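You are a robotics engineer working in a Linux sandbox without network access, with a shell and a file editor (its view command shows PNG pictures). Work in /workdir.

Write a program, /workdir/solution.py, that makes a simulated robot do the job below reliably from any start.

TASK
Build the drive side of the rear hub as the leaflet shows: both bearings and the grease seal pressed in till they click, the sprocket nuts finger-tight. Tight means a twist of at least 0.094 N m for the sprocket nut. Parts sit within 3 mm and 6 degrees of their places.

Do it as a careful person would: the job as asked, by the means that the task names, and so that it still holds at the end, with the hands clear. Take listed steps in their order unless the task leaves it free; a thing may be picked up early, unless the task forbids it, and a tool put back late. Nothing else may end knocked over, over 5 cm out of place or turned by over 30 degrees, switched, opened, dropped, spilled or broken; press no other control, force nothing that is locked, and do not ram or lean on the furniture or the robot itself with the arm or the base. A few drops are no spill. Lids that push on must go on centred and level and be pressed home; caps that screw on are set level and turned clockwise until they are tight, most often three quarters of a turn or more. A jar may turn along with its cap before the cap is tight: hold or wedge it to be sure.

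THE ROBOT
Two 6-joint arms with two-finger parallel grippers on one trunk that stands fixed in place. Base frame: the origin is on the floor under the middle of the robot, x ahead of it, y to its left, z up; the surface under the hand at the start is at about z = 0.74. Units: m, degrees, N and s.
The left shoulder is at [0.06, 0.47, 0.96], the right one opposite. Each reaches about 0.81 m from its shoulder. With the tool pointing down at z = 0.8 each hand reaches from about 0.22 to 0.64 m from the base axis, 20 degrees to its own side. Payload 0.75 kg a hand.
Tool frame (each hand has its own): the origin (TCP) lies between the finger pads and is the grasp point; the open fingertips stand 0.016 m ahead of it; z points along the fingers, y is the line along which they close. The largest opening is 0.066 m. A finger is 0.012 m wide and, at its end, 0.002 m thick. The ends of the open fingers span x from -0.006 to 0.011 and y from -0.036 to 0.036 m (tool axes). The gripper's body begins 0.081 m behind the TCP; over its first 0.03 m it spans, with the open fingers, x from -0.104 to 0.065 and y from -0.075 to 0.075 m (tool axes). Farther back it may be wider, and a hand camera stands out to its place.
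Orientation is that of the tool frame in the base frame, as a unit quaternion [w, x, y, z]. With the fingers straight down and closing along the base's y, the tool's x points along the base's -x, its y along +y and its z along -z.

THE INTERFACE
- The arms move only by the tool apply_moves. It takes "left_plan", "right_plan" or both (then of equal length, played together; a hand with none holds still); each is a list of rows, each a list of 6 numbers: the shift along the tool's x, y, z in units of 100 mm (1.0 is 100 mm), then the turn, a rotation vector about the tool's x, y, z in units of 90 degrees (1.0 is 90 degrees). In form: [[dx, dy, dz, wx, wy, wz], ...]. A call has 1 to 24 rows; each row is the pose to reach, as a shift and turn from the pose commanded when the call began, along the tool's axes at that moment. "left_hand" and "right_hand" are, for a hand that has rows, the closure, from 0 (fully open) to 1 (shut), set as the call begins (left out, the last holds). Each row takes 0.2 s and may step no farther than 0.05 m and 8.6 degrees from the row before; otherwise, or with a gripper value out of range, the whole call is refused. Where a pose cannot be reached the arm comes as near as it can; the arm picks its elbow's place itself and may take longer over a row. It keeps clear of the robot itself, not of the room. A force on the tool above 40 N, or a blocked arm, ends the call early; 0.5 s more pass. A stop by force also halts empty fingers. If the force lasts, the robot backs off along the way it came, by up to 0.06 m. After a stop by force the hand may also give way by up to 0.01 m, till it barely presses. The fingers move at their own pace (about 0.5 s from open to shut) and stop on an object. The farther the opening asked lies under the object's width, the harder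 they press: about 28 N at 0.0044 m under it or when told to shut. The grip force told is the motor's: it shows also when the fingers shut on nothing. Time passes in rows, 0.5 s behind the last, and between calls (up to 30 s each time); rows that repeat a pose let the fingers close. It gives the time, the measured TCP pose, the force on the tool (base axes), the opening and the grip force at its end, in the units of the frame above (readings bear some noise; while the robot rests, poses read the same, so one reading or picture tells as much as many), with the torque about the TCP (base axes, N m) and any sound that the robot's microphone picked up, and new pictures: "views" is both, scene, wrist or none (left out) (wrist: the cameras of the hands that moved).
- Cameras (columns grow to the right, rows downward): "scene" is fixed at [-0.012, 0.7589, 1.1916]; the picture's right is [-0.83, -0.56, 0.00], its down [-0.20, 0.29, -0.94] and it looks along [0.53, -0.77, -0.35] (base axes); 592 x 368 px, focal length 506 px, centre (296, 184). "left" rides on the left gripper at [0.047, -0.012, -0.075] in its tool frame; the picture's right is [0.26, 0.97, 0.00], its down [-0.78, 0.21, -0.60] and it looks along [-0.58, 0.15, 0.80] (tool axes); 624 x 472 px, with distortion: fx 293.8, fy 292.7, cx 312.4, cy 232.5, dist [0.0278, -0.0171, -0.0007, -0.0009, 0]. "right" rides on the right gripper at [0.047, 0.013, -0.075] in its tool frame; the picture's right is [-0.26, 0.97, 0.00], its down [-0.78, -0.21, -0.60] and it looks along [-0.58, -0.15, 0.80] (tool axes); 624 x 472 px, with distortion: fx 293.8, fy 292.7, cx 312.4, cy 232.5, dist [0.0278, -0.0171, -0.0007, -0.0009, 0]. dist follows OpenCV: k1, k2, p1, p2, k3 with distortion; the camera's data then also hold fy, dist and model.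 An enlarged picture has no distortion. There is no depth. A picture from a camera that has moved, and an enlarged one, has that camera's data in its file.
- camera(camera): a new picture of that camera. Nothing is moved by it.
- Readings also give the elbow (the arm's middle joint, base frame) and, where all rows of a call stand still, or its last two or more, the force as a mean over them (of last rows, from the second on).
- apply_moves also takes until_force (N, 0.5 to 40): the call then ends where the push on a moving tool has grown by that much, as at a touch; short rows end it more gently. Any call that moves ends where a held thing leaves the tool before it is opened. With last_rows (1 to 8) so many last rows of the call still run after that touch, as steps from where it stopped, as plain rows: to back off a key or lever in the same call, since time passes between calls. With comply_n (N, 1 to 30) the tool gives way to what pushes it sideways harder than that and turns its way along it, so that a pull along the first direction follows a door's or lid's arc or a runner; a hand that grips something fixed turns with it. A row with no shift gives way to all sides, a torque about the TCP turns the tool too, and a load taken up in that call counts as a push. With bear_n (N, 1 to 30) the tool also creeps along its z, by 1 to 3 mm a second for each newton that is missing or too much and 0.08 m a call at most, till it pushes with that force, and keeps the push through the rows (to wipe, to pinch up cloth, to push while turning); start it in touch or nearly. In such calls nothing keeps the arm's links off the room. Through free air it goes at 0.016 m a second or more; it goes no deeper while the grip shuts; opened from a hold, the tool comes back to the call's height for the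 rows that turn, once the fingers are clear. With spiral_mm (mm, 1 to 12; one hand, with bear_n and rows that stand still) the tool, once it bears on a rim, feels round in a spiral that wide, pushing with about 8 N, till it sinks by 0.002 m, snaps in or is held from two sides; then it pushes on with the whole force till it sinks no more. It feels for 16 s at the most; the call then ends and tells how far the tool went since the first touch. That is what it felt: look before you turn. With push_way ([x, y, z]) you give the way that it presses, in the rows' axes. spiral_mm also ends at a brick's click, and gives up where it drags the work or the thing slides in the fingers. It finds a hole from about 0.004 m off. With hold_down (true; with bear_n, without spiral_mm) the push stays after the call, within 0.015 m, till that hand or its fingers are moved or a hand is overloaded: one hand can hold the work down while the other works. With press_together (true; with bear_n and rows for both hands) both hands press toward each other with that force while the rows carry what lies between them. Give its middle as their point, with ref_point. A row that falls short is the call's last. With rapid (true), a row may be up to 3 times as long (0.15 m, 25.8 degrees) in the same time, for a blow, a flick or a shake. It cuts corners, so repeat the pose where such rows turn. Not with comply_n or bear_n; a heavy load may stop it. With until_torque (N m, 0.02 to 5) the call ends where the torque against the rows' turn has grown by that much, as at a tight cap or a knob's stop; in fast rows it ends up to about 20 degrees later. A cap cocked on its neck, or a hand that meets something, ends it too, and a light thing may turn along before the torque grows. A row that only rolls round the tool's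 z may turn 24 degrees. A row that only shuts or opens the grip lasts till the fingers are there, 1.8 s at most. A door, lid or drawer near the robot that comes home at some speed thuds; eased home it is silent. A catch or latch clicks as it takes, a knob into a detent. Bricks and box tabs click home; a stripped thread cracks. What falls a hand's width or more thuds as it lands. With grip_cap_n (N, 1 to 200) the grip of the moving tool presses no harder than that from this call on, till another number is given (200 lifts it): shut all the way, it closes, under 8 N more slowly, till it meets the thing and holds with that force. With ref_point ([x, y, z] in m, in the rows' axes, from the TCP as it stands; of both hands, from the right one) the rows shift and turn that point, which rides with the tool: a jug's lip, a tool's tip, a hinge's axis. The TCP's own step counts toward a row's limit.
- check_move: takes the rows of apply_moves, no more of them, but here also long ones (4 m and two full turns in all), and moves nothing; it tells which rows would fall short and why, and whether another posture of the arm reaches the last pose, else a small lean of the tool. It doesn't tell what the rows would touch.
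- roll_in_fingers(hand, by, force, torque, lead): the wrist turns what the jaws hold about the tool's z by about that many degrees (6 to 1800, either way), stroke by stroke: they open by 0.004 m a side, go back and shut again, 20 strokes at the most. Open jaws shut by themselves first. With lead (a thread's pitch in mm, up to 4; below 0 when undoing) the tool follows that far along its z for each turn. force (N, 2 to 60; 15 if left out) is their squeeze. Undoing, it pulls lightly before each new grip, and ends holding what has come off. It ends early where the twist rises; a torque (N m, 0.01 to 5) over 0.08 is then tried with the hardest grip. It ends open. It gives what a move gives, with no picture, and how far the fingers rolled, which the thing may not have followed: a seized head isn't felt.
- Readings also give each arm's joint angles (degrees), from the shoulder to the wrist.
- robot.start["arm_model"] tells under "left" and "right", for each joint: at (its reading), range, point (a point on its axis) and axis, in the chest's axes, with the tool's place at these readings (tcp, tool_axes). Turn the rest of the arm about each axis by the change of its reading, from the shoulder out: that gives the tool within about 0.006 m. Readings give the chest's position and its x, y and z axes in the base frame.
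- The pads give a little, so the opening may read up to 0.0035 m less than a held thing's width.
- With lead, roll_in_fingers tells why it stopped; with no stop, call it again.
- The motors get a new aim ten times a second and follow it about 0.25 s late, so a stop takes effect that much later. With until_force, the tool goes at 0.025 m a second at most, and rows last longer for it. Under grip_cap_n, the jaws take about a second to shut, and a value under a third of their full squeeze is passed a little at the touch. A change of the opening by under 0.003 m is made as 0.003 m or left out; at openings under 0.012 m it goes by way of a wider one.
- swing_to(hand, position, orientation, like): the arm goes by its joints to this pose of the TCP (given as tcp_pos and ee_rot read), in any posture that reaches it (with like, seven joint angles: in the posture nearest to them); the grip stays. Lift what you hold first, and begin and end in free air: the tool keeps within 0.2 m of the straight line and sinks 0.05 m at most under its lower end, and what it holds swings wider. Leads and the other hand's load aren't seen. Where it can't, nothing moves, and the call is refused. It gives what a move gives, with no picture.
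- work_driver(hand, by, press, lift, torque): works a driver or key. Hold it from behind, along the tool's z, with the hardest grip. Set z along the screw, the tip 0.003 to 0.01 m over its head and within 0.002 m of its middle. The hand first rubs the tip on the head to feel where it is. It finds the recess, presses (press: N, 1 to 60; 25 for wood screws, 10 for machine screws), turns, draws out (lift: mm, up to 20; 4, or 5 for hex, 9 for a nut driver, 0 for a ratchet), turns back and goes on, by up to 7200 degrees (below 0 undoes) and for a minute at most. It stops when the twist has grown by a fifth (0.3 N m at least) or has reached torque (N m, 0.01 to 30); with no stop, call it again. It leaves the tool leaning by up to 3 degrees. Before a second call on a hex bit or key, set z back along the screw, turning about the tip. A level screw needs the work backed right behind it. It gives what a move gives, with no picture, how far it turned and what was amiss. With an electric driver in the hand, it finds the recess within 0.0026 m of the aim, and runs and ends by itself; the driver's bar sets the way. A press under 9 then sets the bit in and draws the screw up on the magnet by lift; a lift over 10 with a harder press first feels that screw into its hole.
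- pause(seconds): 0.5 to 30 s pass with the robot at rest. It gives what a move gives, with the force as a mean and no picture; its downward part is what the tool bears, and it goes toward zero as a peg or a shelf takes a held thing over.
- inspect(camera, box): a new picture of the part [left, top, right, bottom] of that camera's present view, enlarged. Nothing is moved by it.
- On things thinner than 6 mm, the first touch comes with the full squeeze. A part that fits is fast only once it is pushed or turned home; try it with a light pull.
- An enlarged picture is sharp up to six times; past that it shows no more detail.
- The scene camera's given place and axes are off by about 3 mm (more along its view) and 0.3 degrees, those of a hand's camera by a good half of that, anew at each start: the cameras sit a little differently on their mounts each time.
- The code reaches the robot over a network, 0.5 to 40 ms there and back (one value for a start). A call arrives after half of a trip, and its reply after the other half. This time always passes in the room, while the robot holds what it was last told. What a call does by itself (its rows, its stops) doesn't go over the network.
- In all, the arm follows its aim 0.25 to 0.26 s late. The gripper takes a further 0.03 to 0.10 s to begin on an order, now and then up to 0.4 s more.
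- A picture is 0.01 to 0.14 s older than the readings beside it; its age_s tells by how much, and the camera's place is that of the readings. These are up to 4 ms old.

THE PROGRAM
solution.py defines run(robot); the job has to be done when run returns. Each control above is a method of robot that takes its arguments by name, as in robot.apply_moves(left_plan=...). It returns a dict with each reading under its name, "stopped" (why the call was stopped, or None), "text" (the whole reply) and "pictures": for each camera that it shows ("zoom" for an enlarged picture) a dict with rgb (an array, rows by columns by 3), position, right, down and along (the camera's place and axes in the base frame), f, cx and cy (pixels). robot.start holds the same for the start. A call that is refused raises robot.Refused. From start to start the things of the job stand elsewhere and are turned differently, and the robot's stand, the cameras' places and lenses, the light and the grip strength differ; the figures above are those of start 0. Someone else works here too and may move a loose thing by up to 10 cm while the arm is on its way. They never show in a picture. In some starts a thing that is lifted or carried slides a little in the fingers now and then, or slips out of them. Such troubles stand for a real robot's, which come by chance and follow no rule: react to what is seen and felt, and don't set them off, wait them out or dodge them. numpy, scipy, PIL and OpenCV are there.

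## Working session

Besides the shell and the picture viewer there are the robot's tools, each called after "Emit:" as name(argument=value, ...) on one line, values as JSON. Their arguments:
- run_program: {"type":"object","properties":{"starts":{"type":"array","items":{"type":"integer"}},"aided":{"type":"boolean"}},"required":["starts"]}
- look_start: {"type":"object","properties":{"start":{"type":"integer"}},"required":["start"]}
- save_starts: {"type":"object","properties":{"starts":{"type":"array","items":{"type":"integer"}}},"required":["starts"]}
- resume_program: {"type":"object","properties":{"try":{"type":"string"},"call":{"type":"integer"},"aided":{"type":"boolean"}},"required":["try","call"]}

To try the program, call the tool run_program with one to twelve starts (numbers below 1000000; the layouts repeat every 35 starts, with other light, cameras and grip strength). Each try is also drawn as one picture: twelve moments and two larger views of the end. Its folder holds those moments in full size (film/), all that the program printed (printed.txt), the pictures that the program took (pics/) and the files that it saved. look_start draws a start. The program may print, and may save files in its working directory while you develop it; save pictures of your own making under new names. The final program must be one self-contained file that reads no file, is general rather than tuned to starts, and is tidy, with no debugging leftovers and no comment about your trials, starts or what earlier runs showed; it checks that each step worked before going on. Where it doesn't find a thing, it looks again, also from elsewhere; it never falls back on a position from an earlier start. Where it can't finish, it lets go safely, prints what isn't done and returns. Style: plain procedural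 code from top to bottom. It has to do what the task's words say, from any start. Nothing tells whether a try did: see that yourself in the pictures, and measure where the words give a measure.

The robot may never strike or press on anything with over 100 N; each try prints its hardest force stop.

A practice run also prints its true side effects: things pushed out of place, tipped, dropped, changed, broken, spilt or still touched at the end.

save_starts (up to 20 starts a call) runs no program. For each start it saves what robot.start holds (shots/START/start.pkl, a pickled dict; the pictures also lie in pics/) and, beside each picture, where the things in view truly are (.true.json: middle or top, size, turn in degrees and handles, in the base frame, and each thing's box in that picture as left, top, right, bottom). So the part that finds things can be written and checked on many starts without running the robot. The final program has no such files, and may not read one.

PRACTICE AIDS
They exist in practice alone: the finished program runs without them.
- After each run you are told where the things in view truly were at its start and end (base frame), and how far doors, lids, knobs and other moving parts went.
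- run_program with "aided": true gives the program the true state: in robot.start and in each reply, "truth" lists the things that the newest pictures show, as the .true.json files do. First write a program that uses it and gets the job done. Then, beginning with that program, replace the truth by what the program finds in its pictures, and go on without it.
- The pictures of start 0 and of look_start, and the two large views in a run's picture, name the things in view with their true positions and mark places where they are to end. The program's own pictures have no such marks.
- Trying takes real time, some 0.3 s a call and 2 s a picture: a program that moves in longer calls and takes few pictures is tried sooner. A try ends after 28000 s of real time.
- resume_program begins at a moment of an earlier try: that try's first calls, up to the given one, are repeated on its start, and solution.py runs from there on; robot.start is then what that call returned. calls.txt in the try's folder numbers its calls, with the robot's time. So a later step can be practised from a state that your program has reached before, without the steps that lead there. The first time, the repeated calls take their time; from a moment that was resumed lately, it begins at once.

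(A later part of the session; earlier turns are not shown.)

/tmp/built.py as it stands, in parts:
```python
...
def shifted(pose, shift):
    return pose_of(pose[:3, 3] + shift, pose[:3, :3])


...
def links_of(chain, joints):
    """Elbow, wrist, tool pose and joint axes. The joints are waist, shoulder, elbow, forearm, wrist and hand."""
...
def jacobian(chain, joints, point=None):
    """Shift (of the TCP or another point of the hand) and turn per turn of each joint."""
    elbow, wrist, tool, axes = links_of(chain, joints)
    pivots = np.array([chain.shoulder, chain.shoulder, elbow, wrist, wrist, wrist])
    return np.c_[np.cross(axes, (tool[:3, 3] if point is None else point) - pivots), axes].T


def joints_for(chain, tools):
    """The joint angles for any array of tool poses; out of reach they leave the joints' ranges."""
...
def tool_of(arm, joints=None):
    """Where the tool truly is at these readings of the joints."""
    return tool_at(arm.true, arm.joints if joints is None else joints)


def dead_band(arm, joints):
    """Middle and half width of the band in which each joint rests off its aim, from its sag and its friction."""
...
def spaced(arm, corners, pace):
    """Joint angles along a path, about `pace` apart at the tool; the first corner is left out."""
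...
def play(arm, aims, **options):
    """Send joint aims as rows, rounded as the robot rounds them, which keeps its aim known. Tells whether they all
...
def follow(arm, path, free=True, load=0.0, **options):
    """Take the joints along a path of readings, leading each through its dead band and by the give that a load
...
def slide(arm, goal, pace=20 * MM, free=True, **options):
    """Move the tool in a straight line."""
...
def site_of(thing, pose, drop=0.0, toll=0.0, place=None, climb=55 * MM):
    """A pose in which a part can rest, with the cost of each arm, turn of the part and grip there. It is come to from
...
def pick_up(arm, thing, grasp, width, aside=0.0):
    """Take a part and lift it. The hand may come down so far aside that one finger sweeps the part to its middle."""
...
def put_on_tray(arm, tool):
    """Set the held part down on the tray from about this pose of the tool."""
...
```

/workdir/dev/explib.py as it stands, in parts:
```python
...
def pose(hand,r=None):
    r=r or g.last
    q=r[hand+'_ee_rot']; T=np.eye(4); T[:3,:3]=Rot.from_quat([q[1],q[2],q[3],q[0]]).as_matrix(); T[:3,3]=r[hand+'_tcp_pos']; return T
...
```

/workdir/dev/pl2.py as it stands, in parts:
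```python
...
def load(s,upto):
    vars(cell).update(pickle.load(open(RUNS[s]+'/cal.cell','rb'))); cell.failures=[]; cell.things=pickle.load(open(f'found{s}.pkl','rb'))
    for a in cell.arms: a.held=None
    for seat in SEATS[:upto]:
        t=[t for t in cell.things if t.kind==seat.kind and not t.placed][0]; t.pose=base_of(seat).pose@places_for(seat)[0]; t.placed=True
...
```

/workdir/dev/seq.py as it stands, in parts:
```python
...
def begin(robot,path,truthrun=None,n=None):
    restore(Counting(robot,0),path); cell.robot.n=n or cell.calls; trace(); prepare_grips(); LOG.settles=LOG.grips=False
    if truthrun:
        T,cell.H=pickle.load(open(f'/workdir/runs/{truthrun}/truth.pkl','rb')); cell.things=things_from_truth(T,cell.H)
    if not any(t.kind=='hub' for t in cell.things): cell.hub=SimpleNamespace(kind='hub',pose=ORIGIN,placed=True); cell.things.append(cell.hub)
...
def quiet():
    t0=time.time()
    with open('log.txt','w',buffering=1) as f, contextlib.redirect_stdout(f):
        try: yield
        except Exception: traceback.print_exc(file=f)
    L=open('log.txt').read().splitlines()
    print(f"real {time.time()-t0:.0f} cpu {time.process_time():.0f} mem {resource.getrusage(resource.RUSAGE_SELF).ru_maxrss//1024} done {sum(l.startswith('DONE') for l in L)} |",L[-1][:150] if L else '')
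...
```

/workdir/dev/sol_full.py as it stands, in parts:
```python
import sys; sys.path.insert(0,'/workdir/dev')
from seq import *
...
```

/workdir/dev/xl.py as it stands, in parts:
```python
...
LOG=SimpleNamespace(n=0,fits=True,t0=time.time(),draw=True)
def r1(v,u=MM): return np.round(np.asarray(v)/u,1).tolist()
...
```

```bash
cd /workdir/runs; for s in 0 1 4 12 17; do echo "-- $s"; sed -n '/DONE sprocket/,$p' 062_start$s/log.txt | grep -v -E "^     at|   in |   rise|seen" | sed -E 's/.*left the tool.*/L/; s/.*out of reach.*/OOR/; s/.*force on the tool.*/STOP/; s/^   nut ([0-9.]+) \[ *([-0-9.]+) +([-0-9.]+) +([-0-9.]+) *\] ([0-9]+)/\4@\5/; s/   twist /T/; s/^== nut.*//; s/DONE nut sim ([0-9]+).*/DONE \1~/' | tr '\n' ' ' | tr '~' '\n' | sed -E 's/(L )+/L /g; s/  +/ /g' | cut -c1-700; done
```

```text
-- 0
DONE sprocket sim 960 real 1661 call 673 == screw right 72 60 tilt 24 cam -0.4 [0. 0.] 7.8@59 6.2@12 5.2@12 3.8@12 2.8@12 1.5@12 -0.@13 T0.04 24 0.1@48 -0.@29 T0.15 12 0.2@29 DONE 1216
 PICK FAILED 66.0 False doubt nut 0.78 [ 27. 165. 5.] -> nut 0.91 [ 27. 166. 5.] refound ['nut [26.7, 166.0, 5.0] t0 0.91'] sim 1229 real 2257 call 828 == screw left 348 60 tilt 33 cam -0.5 [0. 0.] 7.4@56 6.2@48 5.3@48 3.6@48 2.4@48 1.3@48 0.2@48 T0.02 25 -0.4@23 -0.4@27 T0.1 25 -0.2@27 0.1@26 T0.2 25 -0.2@25 DONE 1612
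 == screw right 80 60 tilt 24 cam -0.4 [0. 0.] 7.6@42 6.1@20 5.1@20 3.5@20 2.3@20 1.2@20 -0.1@20 T0.04 25 -0.1@54 -0.3@24 T0.23 21 -0.1@23 DONE 1858
 == screw right 92 48 tilt 45 cam 0.7 [-14. 14.] 8.1@56 6.6@44 5.6@45 L 4.7@42 L 3.7@47 L 3.2@46 L 0.@0 == screw right 92 48 tilt 45 cam 0.7 [-14. 14.] 2.@19 L 5.7@31 1.5@0 L 0.4@31 T0.04 25 0.3@7 L -0.2@57 T0.29 12 0.1@59 DONE 2376
 The drive side of the hub is built. 
-- 1
DONE sprocket sim 899 real 1480 call 591 == screw left 36 60 tilt 12 cam 0.2 [0. 0.] 8.2@42 6.9@36 5.7@36 4.4@36 3.2@36 2.@36 0.7@36 T0.18 25 0.7@11 0.4@9 T0.28 25 0.6@8 DONE 1168
 == screw left 44 60 tilt 12 cam 0.2 [0. 0.] 8.3@58 6.8@44 5.4@44 4.2@44 3.@44 1.9@44 0.4@44 T-0.01 25 0.4@20 0.1@35 T0.25 25 0.1@35 DONE 1435
 == screw left 344 60 tilt 15 cam -0.3 [0. 0.] 7.6@42 5.8@44 4.6@44 3.2@44 2.1@44 0.9@44 T0.02 25 0.5@19 0.1@44 T0.05 25 0.@19 -0.4@44 T0.39 25 -0.5@24 -0.2@21 T0.14 25 -0.2@21 DONE 1692
 == screw left 352 60 tilt 18 cam -0.3 [0. 0.] 8.6@12 7.2@52 5.8@52 4.5@52 3.4@52 2.@52 0.7@52 T-0.04 25 0.6@27 0.6@38 T0.15 25 0.7@38 DONE 1961
 The drive side of the hub is built. 
-- 4
DONE sprocket sim 1210 real 2282 call 861 == screw left 304 60 tilt 33 cam 0.5 [0. 0.] 8.5@44 6.9@4 5.7@4 4.4@4 3.2@4 1.9@4 0.8@4 T-0.05 25 0.8@39 L -2.3@34 == screw left 304 60 tilt 33 cam 0.5 [0. 0.] 1.2@16 4.7@14 == screw left 304 60 tilt 33 cam 0.5 [0. 0.] 0.8@12 0.4@10 T0.12 19 0.3@10 DONE 1552
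 NOT HOME == screw right 36 60 tilt 36 cam 0.6 [0. 0.] 8.2@13 6.6@36 5.4@35 4.1@36 2.8@36 1.7@36 0.5@35 T0.19 25 0.3@11 0.2@48 T0.34 13 0.4@48 DONE 1894
 == screw left 296 60 tilt 30 cam 0.5 [0. 0.] 8.4@41 6.5@56 5.3@56 4.@56 2.7@56 1.5@56 0.5@56 T0.35 25 0.1@32 0.4@20 T0.06 12 0.1@20 0.1@19 T0.0 12 0.1@19 -0.2@18 T0.08 12 0.3@18 0.3@18 T-0.07 12 0.1@18 0.1@17 T0.12 12 0.2@17 DONE 2208
 refound ['nut [-171.2, 47.6, 6.5] t91 0.89'] sim 2233 real 4119 call 1440 == screw left 344 60 tilt 33 cam -0.5 [0. 0.] 7.2@56 6.2@44 4.8@44 3.3@44 2.@44 1.@44 -0.2@44 T0.04 25 -0.3@19 -0.6@26 T0.2 25 -0.4@25 DONE 2492
 The drive side of the hub is built. 
-- 12
DONE sprocket sim 1033 real 1712 call 684 == screw left 348 60 tilt 24 cam -0.4 [0. 0.] 7.8@0 6.9@48 5.7@47 4.4@48 3.3@48 1.8@48 0.6@48 T0.02 25 0.5@23 -0.2@35 == screw left 348 60 tilt 24 cam -0.4 [0. 0.] -0.4@24 -0.1@23 T0.23 25 -0.1@23 DONE 1304
 == screw left 340 60 tilt 27 cam -0.5 [0. 0.] 7.8@26 6.6@40 5.5@40 4.2@40 3.@40 2.@40 0.4@40 T0.12 25 0.3@16 0.3@60 T0.14 12 0.2@60 DONE 1562
 == screw right 72 60 tilt 27 cam -0.5 [0. 0.] 7.6@28 5.9@12 4.8@12 3.4@12 2.1@12 1.@12 -0.4@12 T-0.01 25 -0.4@47 -0.4@11 T0.14 25 -0.6@9 DONE 1824
 == screw left 316 48 tilt 42 cam 0.7 [-14. 14.] 7.8@39 6.6@22 L 6.2@28 L 6.@22 L 6.@54 5.5@23 L 5.8@28 5.5@35 L 5.3@40 L 4.8@28 4.7@27 L 4.6@29 4.7@51 L 4.2@23 L 4.1@59 == screw left 316 48 tilt 42 cam 0.7 [-14. 14.] 3.9@59 L 4.1@28 L 3.7@7 L 3.6@39 L 3.4@50 L 3.3@43 L 3.2@44 L 3.@41 L 3.@43 L 2.9@30 L 2.4@9 L 1.6@16 L 1.6@31 L 1.3@32 L 0.4@26 T0.38 15 0.4@41 == screw right 92 48 tilt 45 cam 0.7 [-14. 14.] 0.6@41 L 0.5@32 T0.31 25 0.2@31 DONE 3172
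 The drive side of the hub is built. 
-- 17
DONE sprocket sim 1291 real 2051 call 901 == screw left 348 60 tilt 27 cam -0.5 [0. 0.] 8.@45 6.5@49 5.1@48 3.7@49 2.6@48 1.2@48 0.1@48 T0.05 25 -0.2@24 0.2@9 T0.14 12 0.2@9 DONE 1552
 == screw left 356 60 tilt 30 cam -0.5 [0. 0.] 7.7@43 6.5@57 5.@56 3.8@56 2.5@57 1.4@57 0.3@57 T0.12 24 0.1@34 -0.1@23 T0.27 25 0.1@23 DONE 1817
 == screw right 72 60 tilt 42 cam -0.7 [0. 0.] 7.4@57 6.2@13 4.6@12 3.6@11 2.3@11 1.2@12 0.@11 T0.1 25 -0.4@47 -0.3@27 T0.25 12 -0.2@27 DONE 2078
 == screw left 320 48 tilt 45 cam 0.7 [-14. 14.] 7.8@58 L -3.3@55 == screw left 320 48 tilt 45 cam 0.7 [-14. 14.] 7.5@60 6.3@34 L 5.1@7 L 4.7@37 L 3.5@47 L 2.9@1 L 3.@59 L 2.3@32 L 1.1@33 L -0.3@47 T0.02 12 -0.1@47 -0.1@43 T0.03 12 -0.2@43 0.3@39 T-0.04 12 -0.2@39 0.1@39 T-0.0 12 -0.@39 -0.1@39 L T0.07 12 -0.@39 0.1@39 T0.06 12 -0.1@39 == screw left 0 44 tilt 42 cam -0.7 [-12. -12.] 0.3@38 STOP 0.1@36 OOR T-0.09 12 -0.2@39 -0.2@37 T0.03 12 -0.4@37 L -0.@34 T0.09 12 -0.@35 L STOP 10.@15 FAILED nut sim 2844 real 5017 call 1729 Not done: nut 
```

```bash
cd /workdir; grep STOCK runs/062_start*/log.txt | sed 's/missing.*real//' | tr '\n' ' '; cat > solution.py <<'EOF'
import sys; sys.path.insert(0,'/workdir/dev')
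from seq import *
def run(robot):
  with quiet():
    begin(robot,'062_start13/stock'); LOG.callers=set(); D=[]
    for t in cell.things:
        if t.kind=='carrier': car=t
    th=[t for t in cell.things if t.kind=='sprocket'][0]; arm=cell.arms[0]; K=KINDS['sprocket']
    site=site_of(th,th.pose); k,g=np.unravel_index((site.cost[0]+K.costs).argmin(),site.cost[0].shape); th.pose=th.pose@K.turns[k]
    def show(tag):
        lag=(joints_for(arm.told,arm.aim)-arm.joints)/DEG; tau=jacobian(arm.told,arm.joints).T@arm.wrench
        D.append((tag,arm.joints,joints_for(arm.told,arm.aim),arm.wrench,bool(arm.held)))
        print(tag,'q',np.round(arm.joints[1:3]/DEG,1),'aim-q',np.round(lag[1:3],2),'F',np.round(arm.wrench[:3]),round(np.linalg.norm(arm.wrench[:3])),'tau',np.round(tau[1:3],1))
    def jog(d1,d2,n=1):
        a=joints_for(arm.told,arm.aim); ok=play(arm,[a+np.array([0,d1,d2,0,0,0])*DEG*(i+1)/n for i in range(n)]); show(f'{d1:+.1f} {d2:+.1f} /{n} {"" if ok else "STOP"}'); return ok
    print(pick_up(arm,th,K.grips[g],K.widths[g])); show('picked')
    for rep in range(2):
        for d in ((0,-2),(0,-2),(0,-2),(0,-2),(-1,0),(-1,0),(-1,0),(0,-2),(0,-2),(0,2),(0,2),(-1,0),(1,0),(1,0),(1,0),(1,0),(0,-2),(0,2),(0,2),(0,2),(0,2)): jog(*d)
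        q0=arm.joints.copy()
        if rep==0:
            for pre in (-1.5,0,1.5):
                for n in (12,3):
                    follow(arm,[q0-np.array([0,2,2,0,0,0])*DEG]); follow(arm,[q0]); jog(-pre,0); jog(0,-16,n)
        else: break
        put_on_tray(arm,th.taken_at); follow(arm,spaced(arm,[arm.joints,q0],.02)); show('empty')
    pickle.dump(D,open('D.pkl','wb'))
EOF
```

```text
runs/062_start0/log.txt:STOCK True  734 call 123 runs/062_start1/log.txt:STOCK True  718 call 128 runs/062_start12/log.txt:STOCK True  826 call 153 runs/062_start13/log.txt:STOCK True  732 call 124 runs/062_start17/log.txt:STOCK True  712 call 128 runs/062_start18/log.txt:STOCK True  766 call 144 runs/062_start2/log.txt:STOCK True  707 call 135 runs/062_start4/log.txt:STOCK True  739 call 124 runs/062_start5/log.txt:STOCK True  665 call 120 runs/062_start7/log.txt:STOCK True  674 call 122 
```

Emit:
resume_program(try="062_start13", call=124)

```text
start 13: the program ran to its end; ended at 338 s after 93 calls; force stops 6, the hardest at 40 N; side effects: none; picture: runs/063_start13/film.png
truly, at the start (base frame, m): distance tube middle [0.378, 0.374, 0.772], turned -67.0 degrees; sealing ring middle [0.55, 0.5, 0.765], turned -90.0 degrees; cush rubber middle [0.276, 0.36, 0.756], turned 141.0 degrees; cush rubber middle [0.552, 0.399, 0.759], turned -2.0 degrees; cush rubber middle [0.469, 0.422, 0.759], turned -24.0 degrees; cush rubber middle [0.51, 0.56, 0.759], turned 80.0 degrees; flanged sleeve middle [0.284, 0.124, 0.753], turned 49.0 degrees; sprocket carrier middle [0.525, 0.015, 0.769], turned -90.0 degrees; axle collar middle [0.408, 0.545, 0.759], turned 60.0 degrees; rear sprocket middle [0.373, -0.07, 0.762], turned -90.0 degrees; hub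 bearing middle [0.584, 0.559, 0.755], turned 98.0 degrees; carrier bearing middle [0.506, -0.091, 0.755], turned 104.0 degrees; grease seal middle [0.474, -0.237, 0.744], turned 92.0 degrees; sprocket nut middle [0.423, 0.36, 0.754], turned 101.0 degrees; sprocket nut middle [0.377, 0.444, 0.754], turned 146.0 degrees; sprocket nut middle [0.53, 0.333, 0.754], turned -79.0 degrees
truly, at the end (base frame, m): distance tube middle [0.378, 0.374, 0.772], turned -67.0 degrees; sealing ring middle [0.55, 0.5, 0.765], turned -90.0 degrees; cush rubber middle [0.552, 0.399, 0.759], turned -2.0 degrees; cush rubber middle [0.469, 0.422, 0.759], turned -24.0 degrees; cush rubber middle [0.51, 0.56, 0.759], turned 80.0 degrees; flanged sleeve middle [0.284, 0.124, 0.753], turned 48.0 degrees; sprocket carrier middle [0.525, 0.015, 0.769], turned -90.0 degrees; axle collar middle [0.408, 0.545, 0.759], turned 60.0 degrees; rear sprocket middle [0.371, -0.071, 0.762], turned -90.0 degrees; hub bearing middle [0.584, 0.559, 0.755], turned 98.0 degrees; carrier bearing middle [0.506, -0.091, 0.755], turned 104.0 degrees; grease seal middle [0.474, -0.237, 0.744], turned 92.0 degrees; sprocket nut middle [0.438, 0.068, 0.754], turned -54.0 degrees; hub job board middle [0.445, 0.2, 0.754], turned -90.0 degrees; rear hub middle [0.48, 0.2, 0.813], turned -90.0 degrees
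real 66 cpu 2 mem 129 done 0 | +0.0 +2.0 /1  q [64.5 46.2] aim-q [-0.04  0.55] F [ 5. -7. -0.] 9 tau [-1.2 -2.4]
```

```bash
cd /workdir; cat runs/063*/log.txt | sed 's/stopped in row/row/; s/the force on the tool passed its limit at//; s/(the readings.*//' | cut -c1-150 | head -70
```

```text
True
picked q [63.3 50.9] aim-q [-5.05 -1.31] F [  9. -15. -20.] 27 tau [8.3 0.4]
+0.0 -2.0 /1  q [63.3 48.6] aim-q [-5.   -1.03] F [ 12. -20. -17.] 29 tau [ 6.6 -1.3]
+0.0 -2.0 /1  q [63.2 46.4] aim-q [-4.95 -0.82] F [  8. -16. -16.] 24 tau [7.3 0.5]
+0.0 -2.0 /1  q [63.2 44.6] aim-q [-4.88 -1.01] F [  9. -14. -17.] 23 tau [8.  1.2]
+0.0 -2.0 /1  q [63.2 42.8] aim-q [-4.86 -1.25] F [  9. -15. -16.] 24 tau [7.8 0.9]
  !! 138 apply_moves row 1 (left hand):  40 N 
     at ['jog', 'run', '<module>', '_run_code', '_run_module_as_main'] left [0.3429, -0.082, 0.8277] [59.8, 51.9, 0.0, 54.0, 11.3, 57.4, 130.8] [-3.6,
-1.0 +0.0 /1 STOP q [63.1 42.8] aim-q [ 0.02 -0.05] F [-4.  7. -2.] 8 tau [2.3 2.9]
-1.0 +0.0 /1  q [63.2 43. ] aim-q [-1.02 -0.22] F [  7. -11.  -6.] 14 tau [ 2.6 -0.9]
-1.0 +0.0 /1  q [63.2 43. ] aim-q [-2.01 -0.25] F [  0.  -2. -10.] 10 tau [5.9 2.9]
+0.0 -2.0 /1  q [63.1 41.8] aim-q [-1.97 -1.06] F [  1.  -2. -10.] 11 tau [6.6 3.4]
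+0.0 -2.0 /1  q [63.1 40.5] aim-q [-1.93 -1.75] F [  3.  -5. -11.] 13 tau [6.6 2.8]
+0.0 +2.0 /1  q [63.1 40.6] aim-q [-1.93  0.14] F [ 10. -18.  -9.] 22 tau [ 3.2 -2.1]
+0.0 +2.0 /1  q [63.  43.5] aim-q [-1.89 -0.7 ] F [ 10. -17. -11.] 22 tau [ 4.4 -1.3]
-1.0 +0.0 /1  q [63.  43.5] aim-q [-2.85 -0.71] F [  4. -10. -13.] 17 tau [6.8 1.6]
+1.0 +0.0 /1  q [62.9 43.5] aim-q [-1.83 -0.7 ] F [ 10. -18.  -9.] 22 tau [ 3.  -2.2]
+1.0 +0.0 /1  q [62.9 43.5] aim-q [-0.81 -0.69] F [ 1. -2. -7.] 8 tau [4.3 2. ]
+1.0 +0.0 /1  q [62.9 43.5] aim-q [ 0.19 -0.7 ] F [-5.  7. -3.] 9 tau [3.2 3.5]
+1.0 +0.0 /1  q [63.7 43.5] aim-q [ 0.44 -0.67] F [-2.  3. -1.] 3 tau [1.5 1.6]
+0.0 -2.0 /1  q [64.  41.9] aim-q [ 0.15 -1.12] F [-8. 14. -3.] 17 tau [4.  5.5]
+0.0 +2.0 /1  q [64.  42.7] aim-q [0.09 0.11] F [ 0. -2. -1.] 2 tau [0.7 0.1]
+0.0 +2.0 /1  q [64.  44.5] aim-q [0.05 0.36] F [ 0. -1. -2.] 2 tau [1.1 0.4]
+0.0 +2.0 /1  q [64.1 46.6] aim-q [0.02 0.25] F [ 2. -2. -2.] 3 tau [1. 0.]
+0.0 +2.0 /1  q [64.1 48.8] aim-q [-0.01  0.13] F [ 2. -3. -3.] 5 tau [ 1.2 -0.2]
  !! 156 apply_moves row 2 (left hand):  40 N 
     at ['follow', 'run', '<module>', '_run_code', '_run_module_as_main'] left [0.3316, -0.062, 0.7919] [59.8, 52.8, 0.0, 58.6, 11.4, 56.7, 130.9] [0.
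+1.5 +0.0 /1  q [64.1 48.5] aim-q [-0.37 -0.18] F [ 2. -3. -4.] 5 tau [1.7 0.3]
+0.0 -16.0 /12  q [64.1 33. ] aim-q [-0.35 -0.71] F [-9. 15. -7.] 19 tau [6.  6.5]
  !! 161 apply_moves row 2 (left hand):  40 N 
     at ['follow', 'run', '<module>', '_run_code', '_run_module_as_main'] left [0.3407, -0.0759, 0.8118] [59.8, 52.8, 0.0, 55.1, 11.0, 57.1, 131.0] [-
+1.5 +0.0 /1  q [64.  48.1] aim-q [-0.29  0.58] F [-4.  7. -4.] 9 tau [3.6 3.7]
+0.0 -16.0 /3  q [64.  32.6] aim-q [-0.32  0.12] F [-9. 16. -6.] 19 tau [5.6 6.3]
  !! 166 apply_moves row 2 (left hand):  40 N 
     at ['follow', 'run', '<module>', '_run_code', '_run_module_as_main'] left [0.3397, -0.0756, 0.8121] [59.9, 52.7, 0.0, 55.1, 11.0, 57.4, 131.1] [-
+0.0 +0.0 /1  q [64.  48.4] aim-q [-1.75  0.63] F [  9. -17. -11.] 22 tau [ 3.4 -2.1]
+0.0 -16.0 /12  q [63.9 33.4] aim-q [-1.65 -0.36] F [ -2.   1. -10.] 11 tau [7.  4.4]
  !! 171 apply_moves row 2 (left hand):  40 N 
     at ['follow', 'run', '<module>', '_run_code', '_run_module_as_main'] left [0.335, -0.0668, 0.8121] [59.8, 51.1, 0.0, 58.1, 11.1, 57.1, 131.1] [0.
+0.0 +0.0 /1  q [62.3 48.4] aim-q [-0.05  0.83] F [ 1. -2. -2.] 3 tau [ 0.6 -0.2]
+0.0 -16.0 /3  q [62.4 34.1] aim-q [-0.15 -0.82] F [-9. 15. -6.] 18 tau [5.1 6. ]
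-1.5 +0.0 /1  q [62.5 49.4] aim-q [-1.11 -0.  ] F [-1.  1. -5.] 6 tau [3.3 2. ]
+0.0 -16.0 /12  q [62.5 33.8] aim-q [-1.08 -0.37] F [-6. 10. -8.] 14 tau [6.  5.4]
-1.5 +0.0 /1  q [63.3 48.9] aim-q [-1.38  0.75] F [-0.  4. -8.] 8 tau [4.8 3.2]
+0.0 -16.0 /3  q [63.3 33. ] aim-q [-1.38  0.66] F [-6.  9. -8.] 13 tau [6.  5.3]
  !! 184 apply_moves row 4 (left hand):  40 N 
     at ['follow', 'travel', 'put_on_tray', 'run', '<module>'] left [0.3218, -0.0487, 0.7819] [60.0, 51.8, 0.0, 62.3, 11.5, 56.6, 129.3] [-4.1, 8.5, -
empty q [63.7 49.3] aim-q [ 0.69 -0.63] F [-8. 13.  2.] 15 tau [1.5 4.1]
+0.0 -2.0 /1  q [63.9 47.2] aim-q [ 0.49 -0.5 ] F [-8. 12.  2.] 14 tau [1.3 3.8]
+0.0 -2.0 /1  q [64.1 44.7] aim-q [ 0.33 -0.03] F [-8. 14.  2.] 16 tau [1.1 3.8]
+0.0 -2.0 /1  q [64.2 42.9] aim-q [ 0.24 -0.21] F [-8. 12.  0.] 15 tau [1.9 3.8]
+0.0 -2.0 /1  q [64.2 41.1] aim-q [ 0.25 -0.36] F [-6.  8.  0.] 10 tau [1.4 2.8]
-1.0 +0.0 /1  q [64.1 40.6] aim-q [-0.73  0.11] F [-0.  1. -2.] 2 tau [1.5 1. ]
-1.0 +0.0 /1  q [63.8 40.6] aim-q [-1.41  0.11] F [  9. -18.  -3.] 20 tau [-0.1 -3.8]
-1.0 +0.0 /1  q [63.  40.6] aim-q [-1.6   0.13] F [ 6. -9. -5.] 12 tau [ 1.7 -1. ]
+0.0 -2.0 /1  q [62.7 39.1] aim-q [-1.27 -0.4 ] F [-1.  0. -5.] 5 tau [3.2 1.8]
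+0.0 -2.0 /1  q [62.6 36.7] aim-q [-1.22 -0.02] F [ 0.  0. -4.] 4 tau [2.8 1.7]
+0.0 +2.0 /1  q [62.6 37.9] aim-q [-1.2   0.78] F [  9. -14.  -1.] 17 tau [-0.9 -3.6]
+0.0 +2.0 /1  q [62.6 40. ] aim-q [-1.19  0.69] F [  8. -13.  -2.] 16 tau [-0.1 -3. ]
-1.0 +0.0 /1  q [61.8 40.1] aim-q [-1.37  0.6 ] F [ 12. -18.  -2.] 22 tau [-0.8 -4.4]
+1.0 +0.0 /1  q [61.8 40.3] aim-q [-0.35  0.36] F [  6. -11.   0.] 12 tau [-1.1 -2.9]
+1.0 +0.0 /1  q [62.  40.5] aim-q [0.38 0.2 ] F [-6. 12.  1.] 14 tau [0.8 3. ]
+1.0 +0.0 /1  q [63.  40.5] aim-q [0.38 0.21] F [-7.  9.  1.] 11 tau [0.7 2.5]
+1.0 +0.0 /1  q [64.3 40.2] aim-q [0.14 0.53] F [-8. 13.  1.] 15 tau [1.2 3.5]
+0.0 -2.0 /1  q [64.4 38.1] aim-q [0.03 0.63] F [-8. 15.  1.] 17 tau [1.4 3.9]
+0.0 +2.0 /1  q [64.4 39.5] aim-q [-0.02  1.25] F [ 2. -4.  1.] 5 tau [-1.2 -1.6]
+0.0 +2.0 /1  q [64.4 42.1] aim-q [-0.03  0.65] F [ 5. -8.  1.] 9 tau [-1.5 -2.5]
+0.0 +2.0 /1  q [64.5 44.3] aim-q [-0.05  0.45] F [ 4. -8.  0.] 9 tau [-1.4 -2.4]
+0.0 +2.0 /1  q [64.5 46.2] aim-q [-0.04  0.55] F [ 5. -7. -0.] 9 tau [-1.2 -2.4]
```

```bash
cd /workdir/dev; export OMP_NUM_THREADS=1; cat > fz.py <<'EOF'
from seq import *
vars(cell).update(pickle.load(open('/workdir/runs/062_start13/stock.cell','rb'))); arm=cell.arms[0]
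D=pickle.load(open(glob.glob('/workdir/runs/063*/D.pkl')[0],'rb'))
for tag,q,a,w,h in D[:22]+D[34:]:
    e,wr,tool,ax=links_of(arm.told,q); t=jacobian(arm.told,q,wr)[:3].T@w[:3]; t2=jacobian(arm.told,q).T@w
    print(int(h),np.round(q[1:3]/DEG,1),np.round((a-q)/DEG,2),np.round(t[:3],1),np.round(w[3:],2), 'load',round(dead_band(arm,q)[0][1]/DEG/1.55,2))
EOF
python3 fz.py | awk 'NR<=22 || NR%2==0'
```

```text
1 [63.3 50.9] [-0.1  -5.05 -1.31  0.11  0.15  0.22] [ 0.  11.1  3.2] [-0.11  0.16  0.06] load 1.0
1 [63.3 48.6] [-0.09 -5.   -1.03  0.02 -0.33  0.29] [ 0.2 10.1  2.2] [0.18 0.38 0.01] load 1.0
1 [63.2 46.4] [-0.1  -4.95 -0.82  0.02 -0.54  0.21] [-0.5  9.7  2.8] [ 0.17  0.35 -0.04] load 1.01
1 [63.2 44.6] [-0.09 -4.88 -1.01  0.   -0.41  0.47] [ 0.3 10.1  3.3] [0.03 0.27 0.02] load 1.02
1 [63.2 42.8] [-0.1  -4.86 -1.25 -0.04 -0.4   0.41] [ 0.1 10.   3.2] [0.06 0.21 0.04] load 1.02
1 [63.1 42.8] [-0.01  0.02 -0.05  0.05  0.06  0.  ] [0.3 0.8 1.3] [-0.18  0.15  0.03] load 1.02
1 [63.2 43. ] [ 0.   -1.02 -0.22  0.04  0.13 -0.06] [0.2 4.3 0.8] [ 0.27  0.3  -0.04] load 1.02
1 [63.2 43. ] [-0.01 -2.01 -0.25  0.33 -0.25 -0.03] [-0.4  5.7  2.7] [-0.04  0.03  0.04] load 1.02
1 [63.1 41.8] [-0.03 -1.97 -1.06  0.5  -0.05 -0.21] [-0.1  6.1  2.8] [ 0.28  0.37 -0.06] load 1.03
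1 [63.1 40.5] [-0.   -1.93 -1.75  0.24  0.17 -0.05] [0.1 6.6 2.7] [0.25 0.45 0.03] load 1.03
1 [63.1 40.6] [-0.02 -1.93  0.14  0.31  0.02 -0.09] [-0.2  6.4  1.1] [-0.04  0.08  0.08] load 1.03
1 [63.  43.5] [-0.01 -1.89 -0.7   0.24  0.61 -0.1 ] [-0.1  7.3  1.6] [0.   0.13 0.04] load 1.02
1 [63.  43.5] [-0.03 -2.85 -0.71  0.4   0.09 -0.27] [-0.6  8.1  2.9] [-0.08  0.03  0.03] load 1.02
1 [62.9 43.5] [-0.03 -1.83 -0.7   0.41  0.45 -0.1 ] [-0.2  6.   0.8] [ 0.25  0.34 -0.08] load 1.02
1 [62.9 43.5] [-0.04 -0.81 -0.69  0.55  0.32 -0.36] [0.1 4.2 1.9] [0.08 0.14 0.02] load 1.02
1 [62.9 43.5] [-0.04  0.19 -0.7   0.37  0.19 -0.05] [-0.3  1.2  1.6] [0.11 0.28 0.03] load 1.02
1 [63.7 43.5] [-0.03  0.44 -0.67  0.4   0.25 -0.19] [-0.1  0.4  0.6] [ 0.29  0.32 -0.04] load 1.02
1 [64.  41.9] [-0.02  0.15 -1.12  0.42  0.24 -0.37] [0.3 0.7 2.1] [ 0.1   0.14 -0.02] load 1.03
1 [64.  42.7] [-0.03  0.09  0.11  0.4   0.33 -0.11] [-0.3  0.8  0.2] [0.06 0.25 0.02] load 1.03
1 [64.  44.5] [-0.01  0.05  0.36  0.2   0.16 -0.12] [-0.1  1.1  0.4] [-0.01  0.21  0.07] load 1.02
1 [64.1 46.6] [-0.04  0.02  0.25  0.19  0.23 -0.05] [0.1 1.3 0.3] [0.02 0.2  0.  ] load 1.01
1 [64.1 48.8] [-0.03 -0.01  0.13 -0.02  0.24 -0.09] [-0.1  1.8  0.4] [-0.05  0.2   0.05] load 1.01
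0 [63.9 47.2] [ 0.06  0.49 -0.5   0.36 -0.19 -0.13] [-0.3 -1.5  1. ] [ 0.11  0.06 -0.02] load 1.01
0 [64.2 42.9] [ 0.03  0.24 -0.21  0.19 -0.13  0.1 ] [-0.3 -0.7  1.3] [-0.13 -0.16  0.06] load 1.03
0 [64.1 40.6] [-0.01 -0.73  0.11  0.17 -0.47 -0.09] [-0.   1.3  0.7] [-0.02 -0.08  0.  ] load 1.03
0 [63.  40.6] [-0.13 -1.6   0.13  0.53 -0.25 -0.31] [0.2 3.3 0.6] [ 0.08  0.1  -0.02] load 1.03
0 [62.6 36.7] [-0.11 -1.22 -0.02  0.29 -0.22  0.06] [0.4 2.5 1.3] [ 0.   -0.04 -0.01] load 1.04
0 [62.6 40. ] [-0.11 -1.19  0.69  0.32 -0.04 -0.12] [ 0.3  2.6 -0.3] [-0.07  0.01  0.02] load 1.03
0 [61.8 40.3] [-0.09 -0.35  0.36  0.24  0.06 -0.09] [-0.3  0.9 -0.8] [ 0.19  0.02 -0.06] load 1.03
0 [63.  40.5] [-0.12  0.38  0.21  0.47 -0.09 -0.21] [-0.6 -1.1  0.6] [-0.12 -0.16  0.02] load 1.03
0 [64.4 38.1] [-0.1   0.03  0.63  0.38 -0.62 -0.09] [ 0.3 -1.6  0.9] [-0.15 -0.09  0.04] load 1.04
0 [64.4 42.1] [-0.12 -0.03  0.65  0.32 -0.1  -0.19] [ 0.2  0.1 -0.9] [ 0.15  0.03 -0.02] load 1.03
0 [64.5 46.2] [-0.1  -0.04  0.55  0.35 -0.1  -0.11] [ 0.3  0.3 -0.9] [0.19 0.11 0.01] load 1.02
```

```bash
cd /workdir; cat > solution.py <<'EOF'
import sys; sys.path.insert(0,'/workdir/dev')
from seq import *
def run(robot):
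  with quiet():
    begin(robot,'062_start13/stock'); LOG.callers=set(); D=[]; arm=cell.arms[1]
    def J(q1,q2,tilt): return np.array([10,q1,q2,0,180-tilt-q1-q2,q6])*DEG
    def go(q,pace=.03): return follow(arm,spaced(arm,[arm.joints,q],pace),free=False)
    def rise(d=3):
        q=arm.joints.copy(); a=joints_for(arm.told,arm.aim); a[1]=q[1]
        play(arm,[a-np.array([0,d,0,0,0,0])*DEG*(i+1)/3 for i in range(3)]); lag=(arm.joints-joints_for(arm.told,arm.aim))[1]/DEG
        D.append((name,q,lag,arm.joints.copy(),arm.wrench)); return lag
    for name in ('sprocket','carrier',None):
        if name:
            th=[t for t in cell.things if t.kind==name][0]; K=KINDS[name]
            site=site_of(th,th.pose); k,g=np.unravel_index((site.cost[1]+K.costs).argmin(),site.cost[1].shape); th.pose=th.pose@K.turns[k]
            print(name,pick_up(arm,th,K.grips[g],K.widths[g]),r1(arm.joints,DEG),'lag',rise()); q0=arm.joints.copy()
            slide(arm,shifted(tool_of(arm),UP*.06))
            go(np.r_[10*DEG,arm.joints[1:]])
        q6=np.clip(arm.joints[5]/DEG,-150,150)
        for q2,tilt in ((75,15),(50,15),(25,45),(50,45),(25,15)):
            out=[]; go(J(30,q2+15,tilt))
            for q1 in range(38,82,4):
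                if q1+q2>118 or not 14<180-tilt-q1-q2<120: continue
                go(J(q1,q2,tilt)); lag=rise(); out.append(f'{q1}:{lag:.1f}')
                if lag>2.8: break
            print(name,q2,tilt,' '.join(out))
            a=joints_for(arm.told,arm.aim); a[4]=min(a[4]+50*DEG,118*DEG); play(arm,[a]); a[2]=max(a[2],(122*DEG-arm.joints[1])); a[4]=np.pi+35*DEG-a[1]-a[2]; play(arm,[a]); go(np.r_[a[0],30*DEG,a[2:]],.012)
        if name:
            put_on_tray(arm,th.taken_at)
    pickle.dump(D,open('D.pkl','wb'))
EOF
```

```text
(no output)
```

Emit:
resume_program(try="062_start13", call=124)

```text
start 13: the program ran to its end; ended at 733 s after 349 calls; force stops 8, the hardest at 58 N; side effects: none; picture: runs/064_start13/film.png
truly, at the start (base frame, m): distance tube middle [0.378, 0.374, 0.772], turned -67.0 degrees; sealing ring middle [0.55, 0.5, 0.765], turned -90.0 degrees; cush rubber middle [0.276, 0.36, 0.756], turned 141.0 degrees; cush rubber middle [0.552, 0.399, 0.759], turned -2.0 degrees; cush rubber middle [0.469, 0.422, 0.759], turned -24.0 degrees; cush rubber middle [0.51, 0.56, 0.759], turned 80.0 degrees; flanged sleeve middle [0.284, 0.124, 0.753], turned 49.0 degrees; sprocket carrier middle [0.525, 0.015, 0.769], turned -90.0 degrees; axle collar middle [0.408, 0.545, 0.759], turned 60.0 degrees; rear sprocket middle [0.373, -0.07, 0.762], turned -90.0 degrees; hub bearing middle [0.584, 0.559, 0.755], turned 98.0 degrees; carrier bearing middle [0.506, -0.091, 0.755], turned 104.0 degrees; grease seal middle [0.474, -0.237, 0.744], turned 92.0 degrees; sprocket nut middle [0.423, 0.36, 0.754], turned 101.0 degrees; sprocket nut middle [0.377, 0.444, 0.754], turned 146.0 degrees; sprocket nut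 middle [0.53, 0.333, 0.754], turned -79.0 degrees
truly, at the end (base frame, m): distance tube middle [0.378, 0.374, 0.772], turned -67.0 degrees; sealing ring middle [0.55, 0.5, 0.765], turned -90.0 degrees; cush rubber middle [0.276, 0.36, 0.756], turned 141.0 degrees; cush rubber middle [0.552, 0.399, 0.759], turned -2.0 degrees; cush rubber middle [0.469, 0.422, 0.759], turned -24.0 degrees; cush rubber middle [0.51, 0.56, 0.759], turned 80.0 degrees; sprocket carrier middle [0.532, 0.029, 0.769], turned -87.0 degrees; axle collar middle [0.408, 0.545, 0.759], turned 60.0 degrees; rear sprocket middle [0.43, -0.128, 0.768], turned -101.0 degrees; hub bearing middle [0.584, 0.559, 0.755], turned 98.0 degrees; carrier bearing middle [0.506, -0.091, 0.755], turned 104.0 degrees; grease seal middle [0.474, -0.237, 0.744], turned 92.0 degrees; sprocket nut middle [0.423, 0.36, 0.754], turned 101.0 degrees; sprocket nut middle [0.377, 0.444, 0.754], turned 146.0 degrees; bearing driver middle [0.34, 0.5, 0.78], turned -90.0 degrees; rear hub middle [0.48, 0.2, 0.813], turned -90.0 degrees
real 302 cpu 4 mem 137 done 0 |      at ['run', '<module>', '_run_code', '_run_module_as_main'] right [0.5123, -0.3894, 0.767] [10.4, 60.0, 0.0, 53.8, -0.7, 97.7, 153.8] [-10.6, -2.6
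```

```bash
cd /workdir; cat runs/064*/log.txt | sed 's/stopped in row/row/; s/the force on the tool passed its limit at//; s/(the readings.*//' | cut -c1-190 | head -50
```

```text
sprocket True [60.0, 52.6, 67.1, -12.2, 51.9, -129.7] lag 2.9136197274152855
  !! 138 apply_moves row 5 (right hand): the held thing left the tool; the commanded pose is now the measured one
sprocket 75 15 38:1.3 42:1.1
sprocket 50 15 38:1.1 42:1.1 46:1.1 50:1.4 54:1.8 58:1.7 62:1.7 66:1.7
sprocket 25 45 38:1.3 42:1.4 46:1.6 50:1.5 54:1.9 58:2.1 62:2.5 66:2.2 70:2.5 74:2.6 78:2.1
  !! 192 apply_moves row 5 (right hand):  40 N 
     at ['run', '<module>', '_run_code', '_run_module_as_main'] right [0.5402, -0.3821, 0.7578] [10.0, 60.9, 0.0, 51.2, 0.8, 91.6, -133.6] [-9.3, -0.4, 1.8] 0.0
sprocket 50 45 38:0.2 42:0.6 46:0.8 50:0.9 54:1.0 58:1.1 62:1.0 66:1.2
sprocket 25 15 38:-1.0 42:-0.6 46:0.3 50:0.5 54:-0.1 58:0.5 62:0.6 66:0.7 70:0.8 74:1.5 78:1.4
carrier True [43.6, 64.2, 49.0, 17.4, 33.0, 151.8] lag 2.1874622834951474
  !! 260 apply_moves row 3 (right hand):  40 N 
     at ['follow', 'slide', 'run', '<module>', '_run_code'] right [0.5143, 0.0092, 0.8395] [43.7, 51.0, 0.0, 57.7, 14.5, 40.1, 155.3] [2.5, 2.3, -1.6] 0.0536
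  !! 263 apply_moves row 3 (right hand):  40 N 
     at ['follow', 'go', 'run', '<module>', '_run_code'] right [0.6655, -0.3256, 0.7965] [10.0, 50.2, 0.0, 65.9, 16.7, 39.8, 153.2] [-7.5, -1.3, -1.0] 0.054
  !! 265 apply_moves row 3 (right hand):  40 N 
     at ['follow', 'go', 'run', '<module>', '_run_code'] right [0.6387, -0.3308, 0.7834] [10.1, 48.7, 0.0, 70.3, 15.5, 42.0, 150.8] [-11.1, -2.7, -1.3] 0.0536
carrier 75 15 38:2.3 42:1.6
carrier 50 15 38:1.1 42:1.6 46:1.5 50:1.8 54:1.9 58:1.9 62:2.6 66:2.6
carrier 25 45 38:-0.8 42:0.1 46:0.9 50:1.1 54:1.9 58:3.0
  !! 306 apply_moves row 3 (right hand):  40 N 
     at ['run', '<module>', '_run_code', '_run_module_as_main'] right [0.722, -0.3504, 1.0028] [10.0, 45.7, 0.0, 37.4, 1.0, 60.5, 149.6] [-10.5, -1.7, -4.0] 0.0532
carrier 50 45 38:1.0 42:0.9 46:1.8 50:2.4 54:2.2 58:2.6 62:2.8 66:2.9
carrier 25 15 38:-1.3 42:-0.1 46:0.4 50:0.6 54:1.3 58:2.2 62:1.8 66:2.5 70:3.2
  !! 366 apply_moves right hand out of reach, approached as far as the arm can: row 1 (row 1: the arm can't take that pose from this posture; short by 0.0 m and 3.0 degrees)
None 75 15 38:-0.4 42:0.3
  !! 392 apply_moves row 3 (right hand):  40 N 
     at ['follow', 'go', 'run', '<module>', '_run_code'] right [0.6457, -0.3586, 0.7592] [9.9, 53.8, 0.0, 63.3, 3.3, 47.8, 147.2] [7.3, 1.4, 3.6] 0.066
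None 50 15 38:-5.6 42:-4.8 46:-4.2 50:-2.9 54:-1.9 58:-0.8 62:0.0 66:1.0
None 25 45 38:-0.7 42:-0.6 46:-0.0 50:0.2 54:-0.1 58:0.6 62:0.6 66:0.9 70:1.0 74:0.9 78:0.7
  !! 422 apply_moves row 4 (right hand):  40 N 
     at ['run', '<module>', '_run_code', '_run_module_as_main'] right [0.5576, -0.3786, 0.7639] [10.4, 60.6, 0.0, 49.5, 0.0, 89.3, 149.5] [-2.8, 0.0, 2.3] 0.0656
None 50 45 38:0.9 42:1.1 46:1.0 50:1.2 54:1.4 58:0.9 62:1.2 66:1.1
None 25 15 38:0.5 42:0.3 46:0.5 50:1.0 54:1.0 58:0.9 62:1.3 66:1.3 70:1.5 74:1.6 78:1.6
  !! 470 apply_moves row 3 (right hand):  58 N 
     at ['run', '<module>', '_run_code', '_run_module_as_main'] right [0.5123, -0.3894, 0.767] [10.4, 60.0, 0.0, 53.8, -0.7, 97.7, 153.8] [-10.6, -2.6, 2.1] 0.066
```

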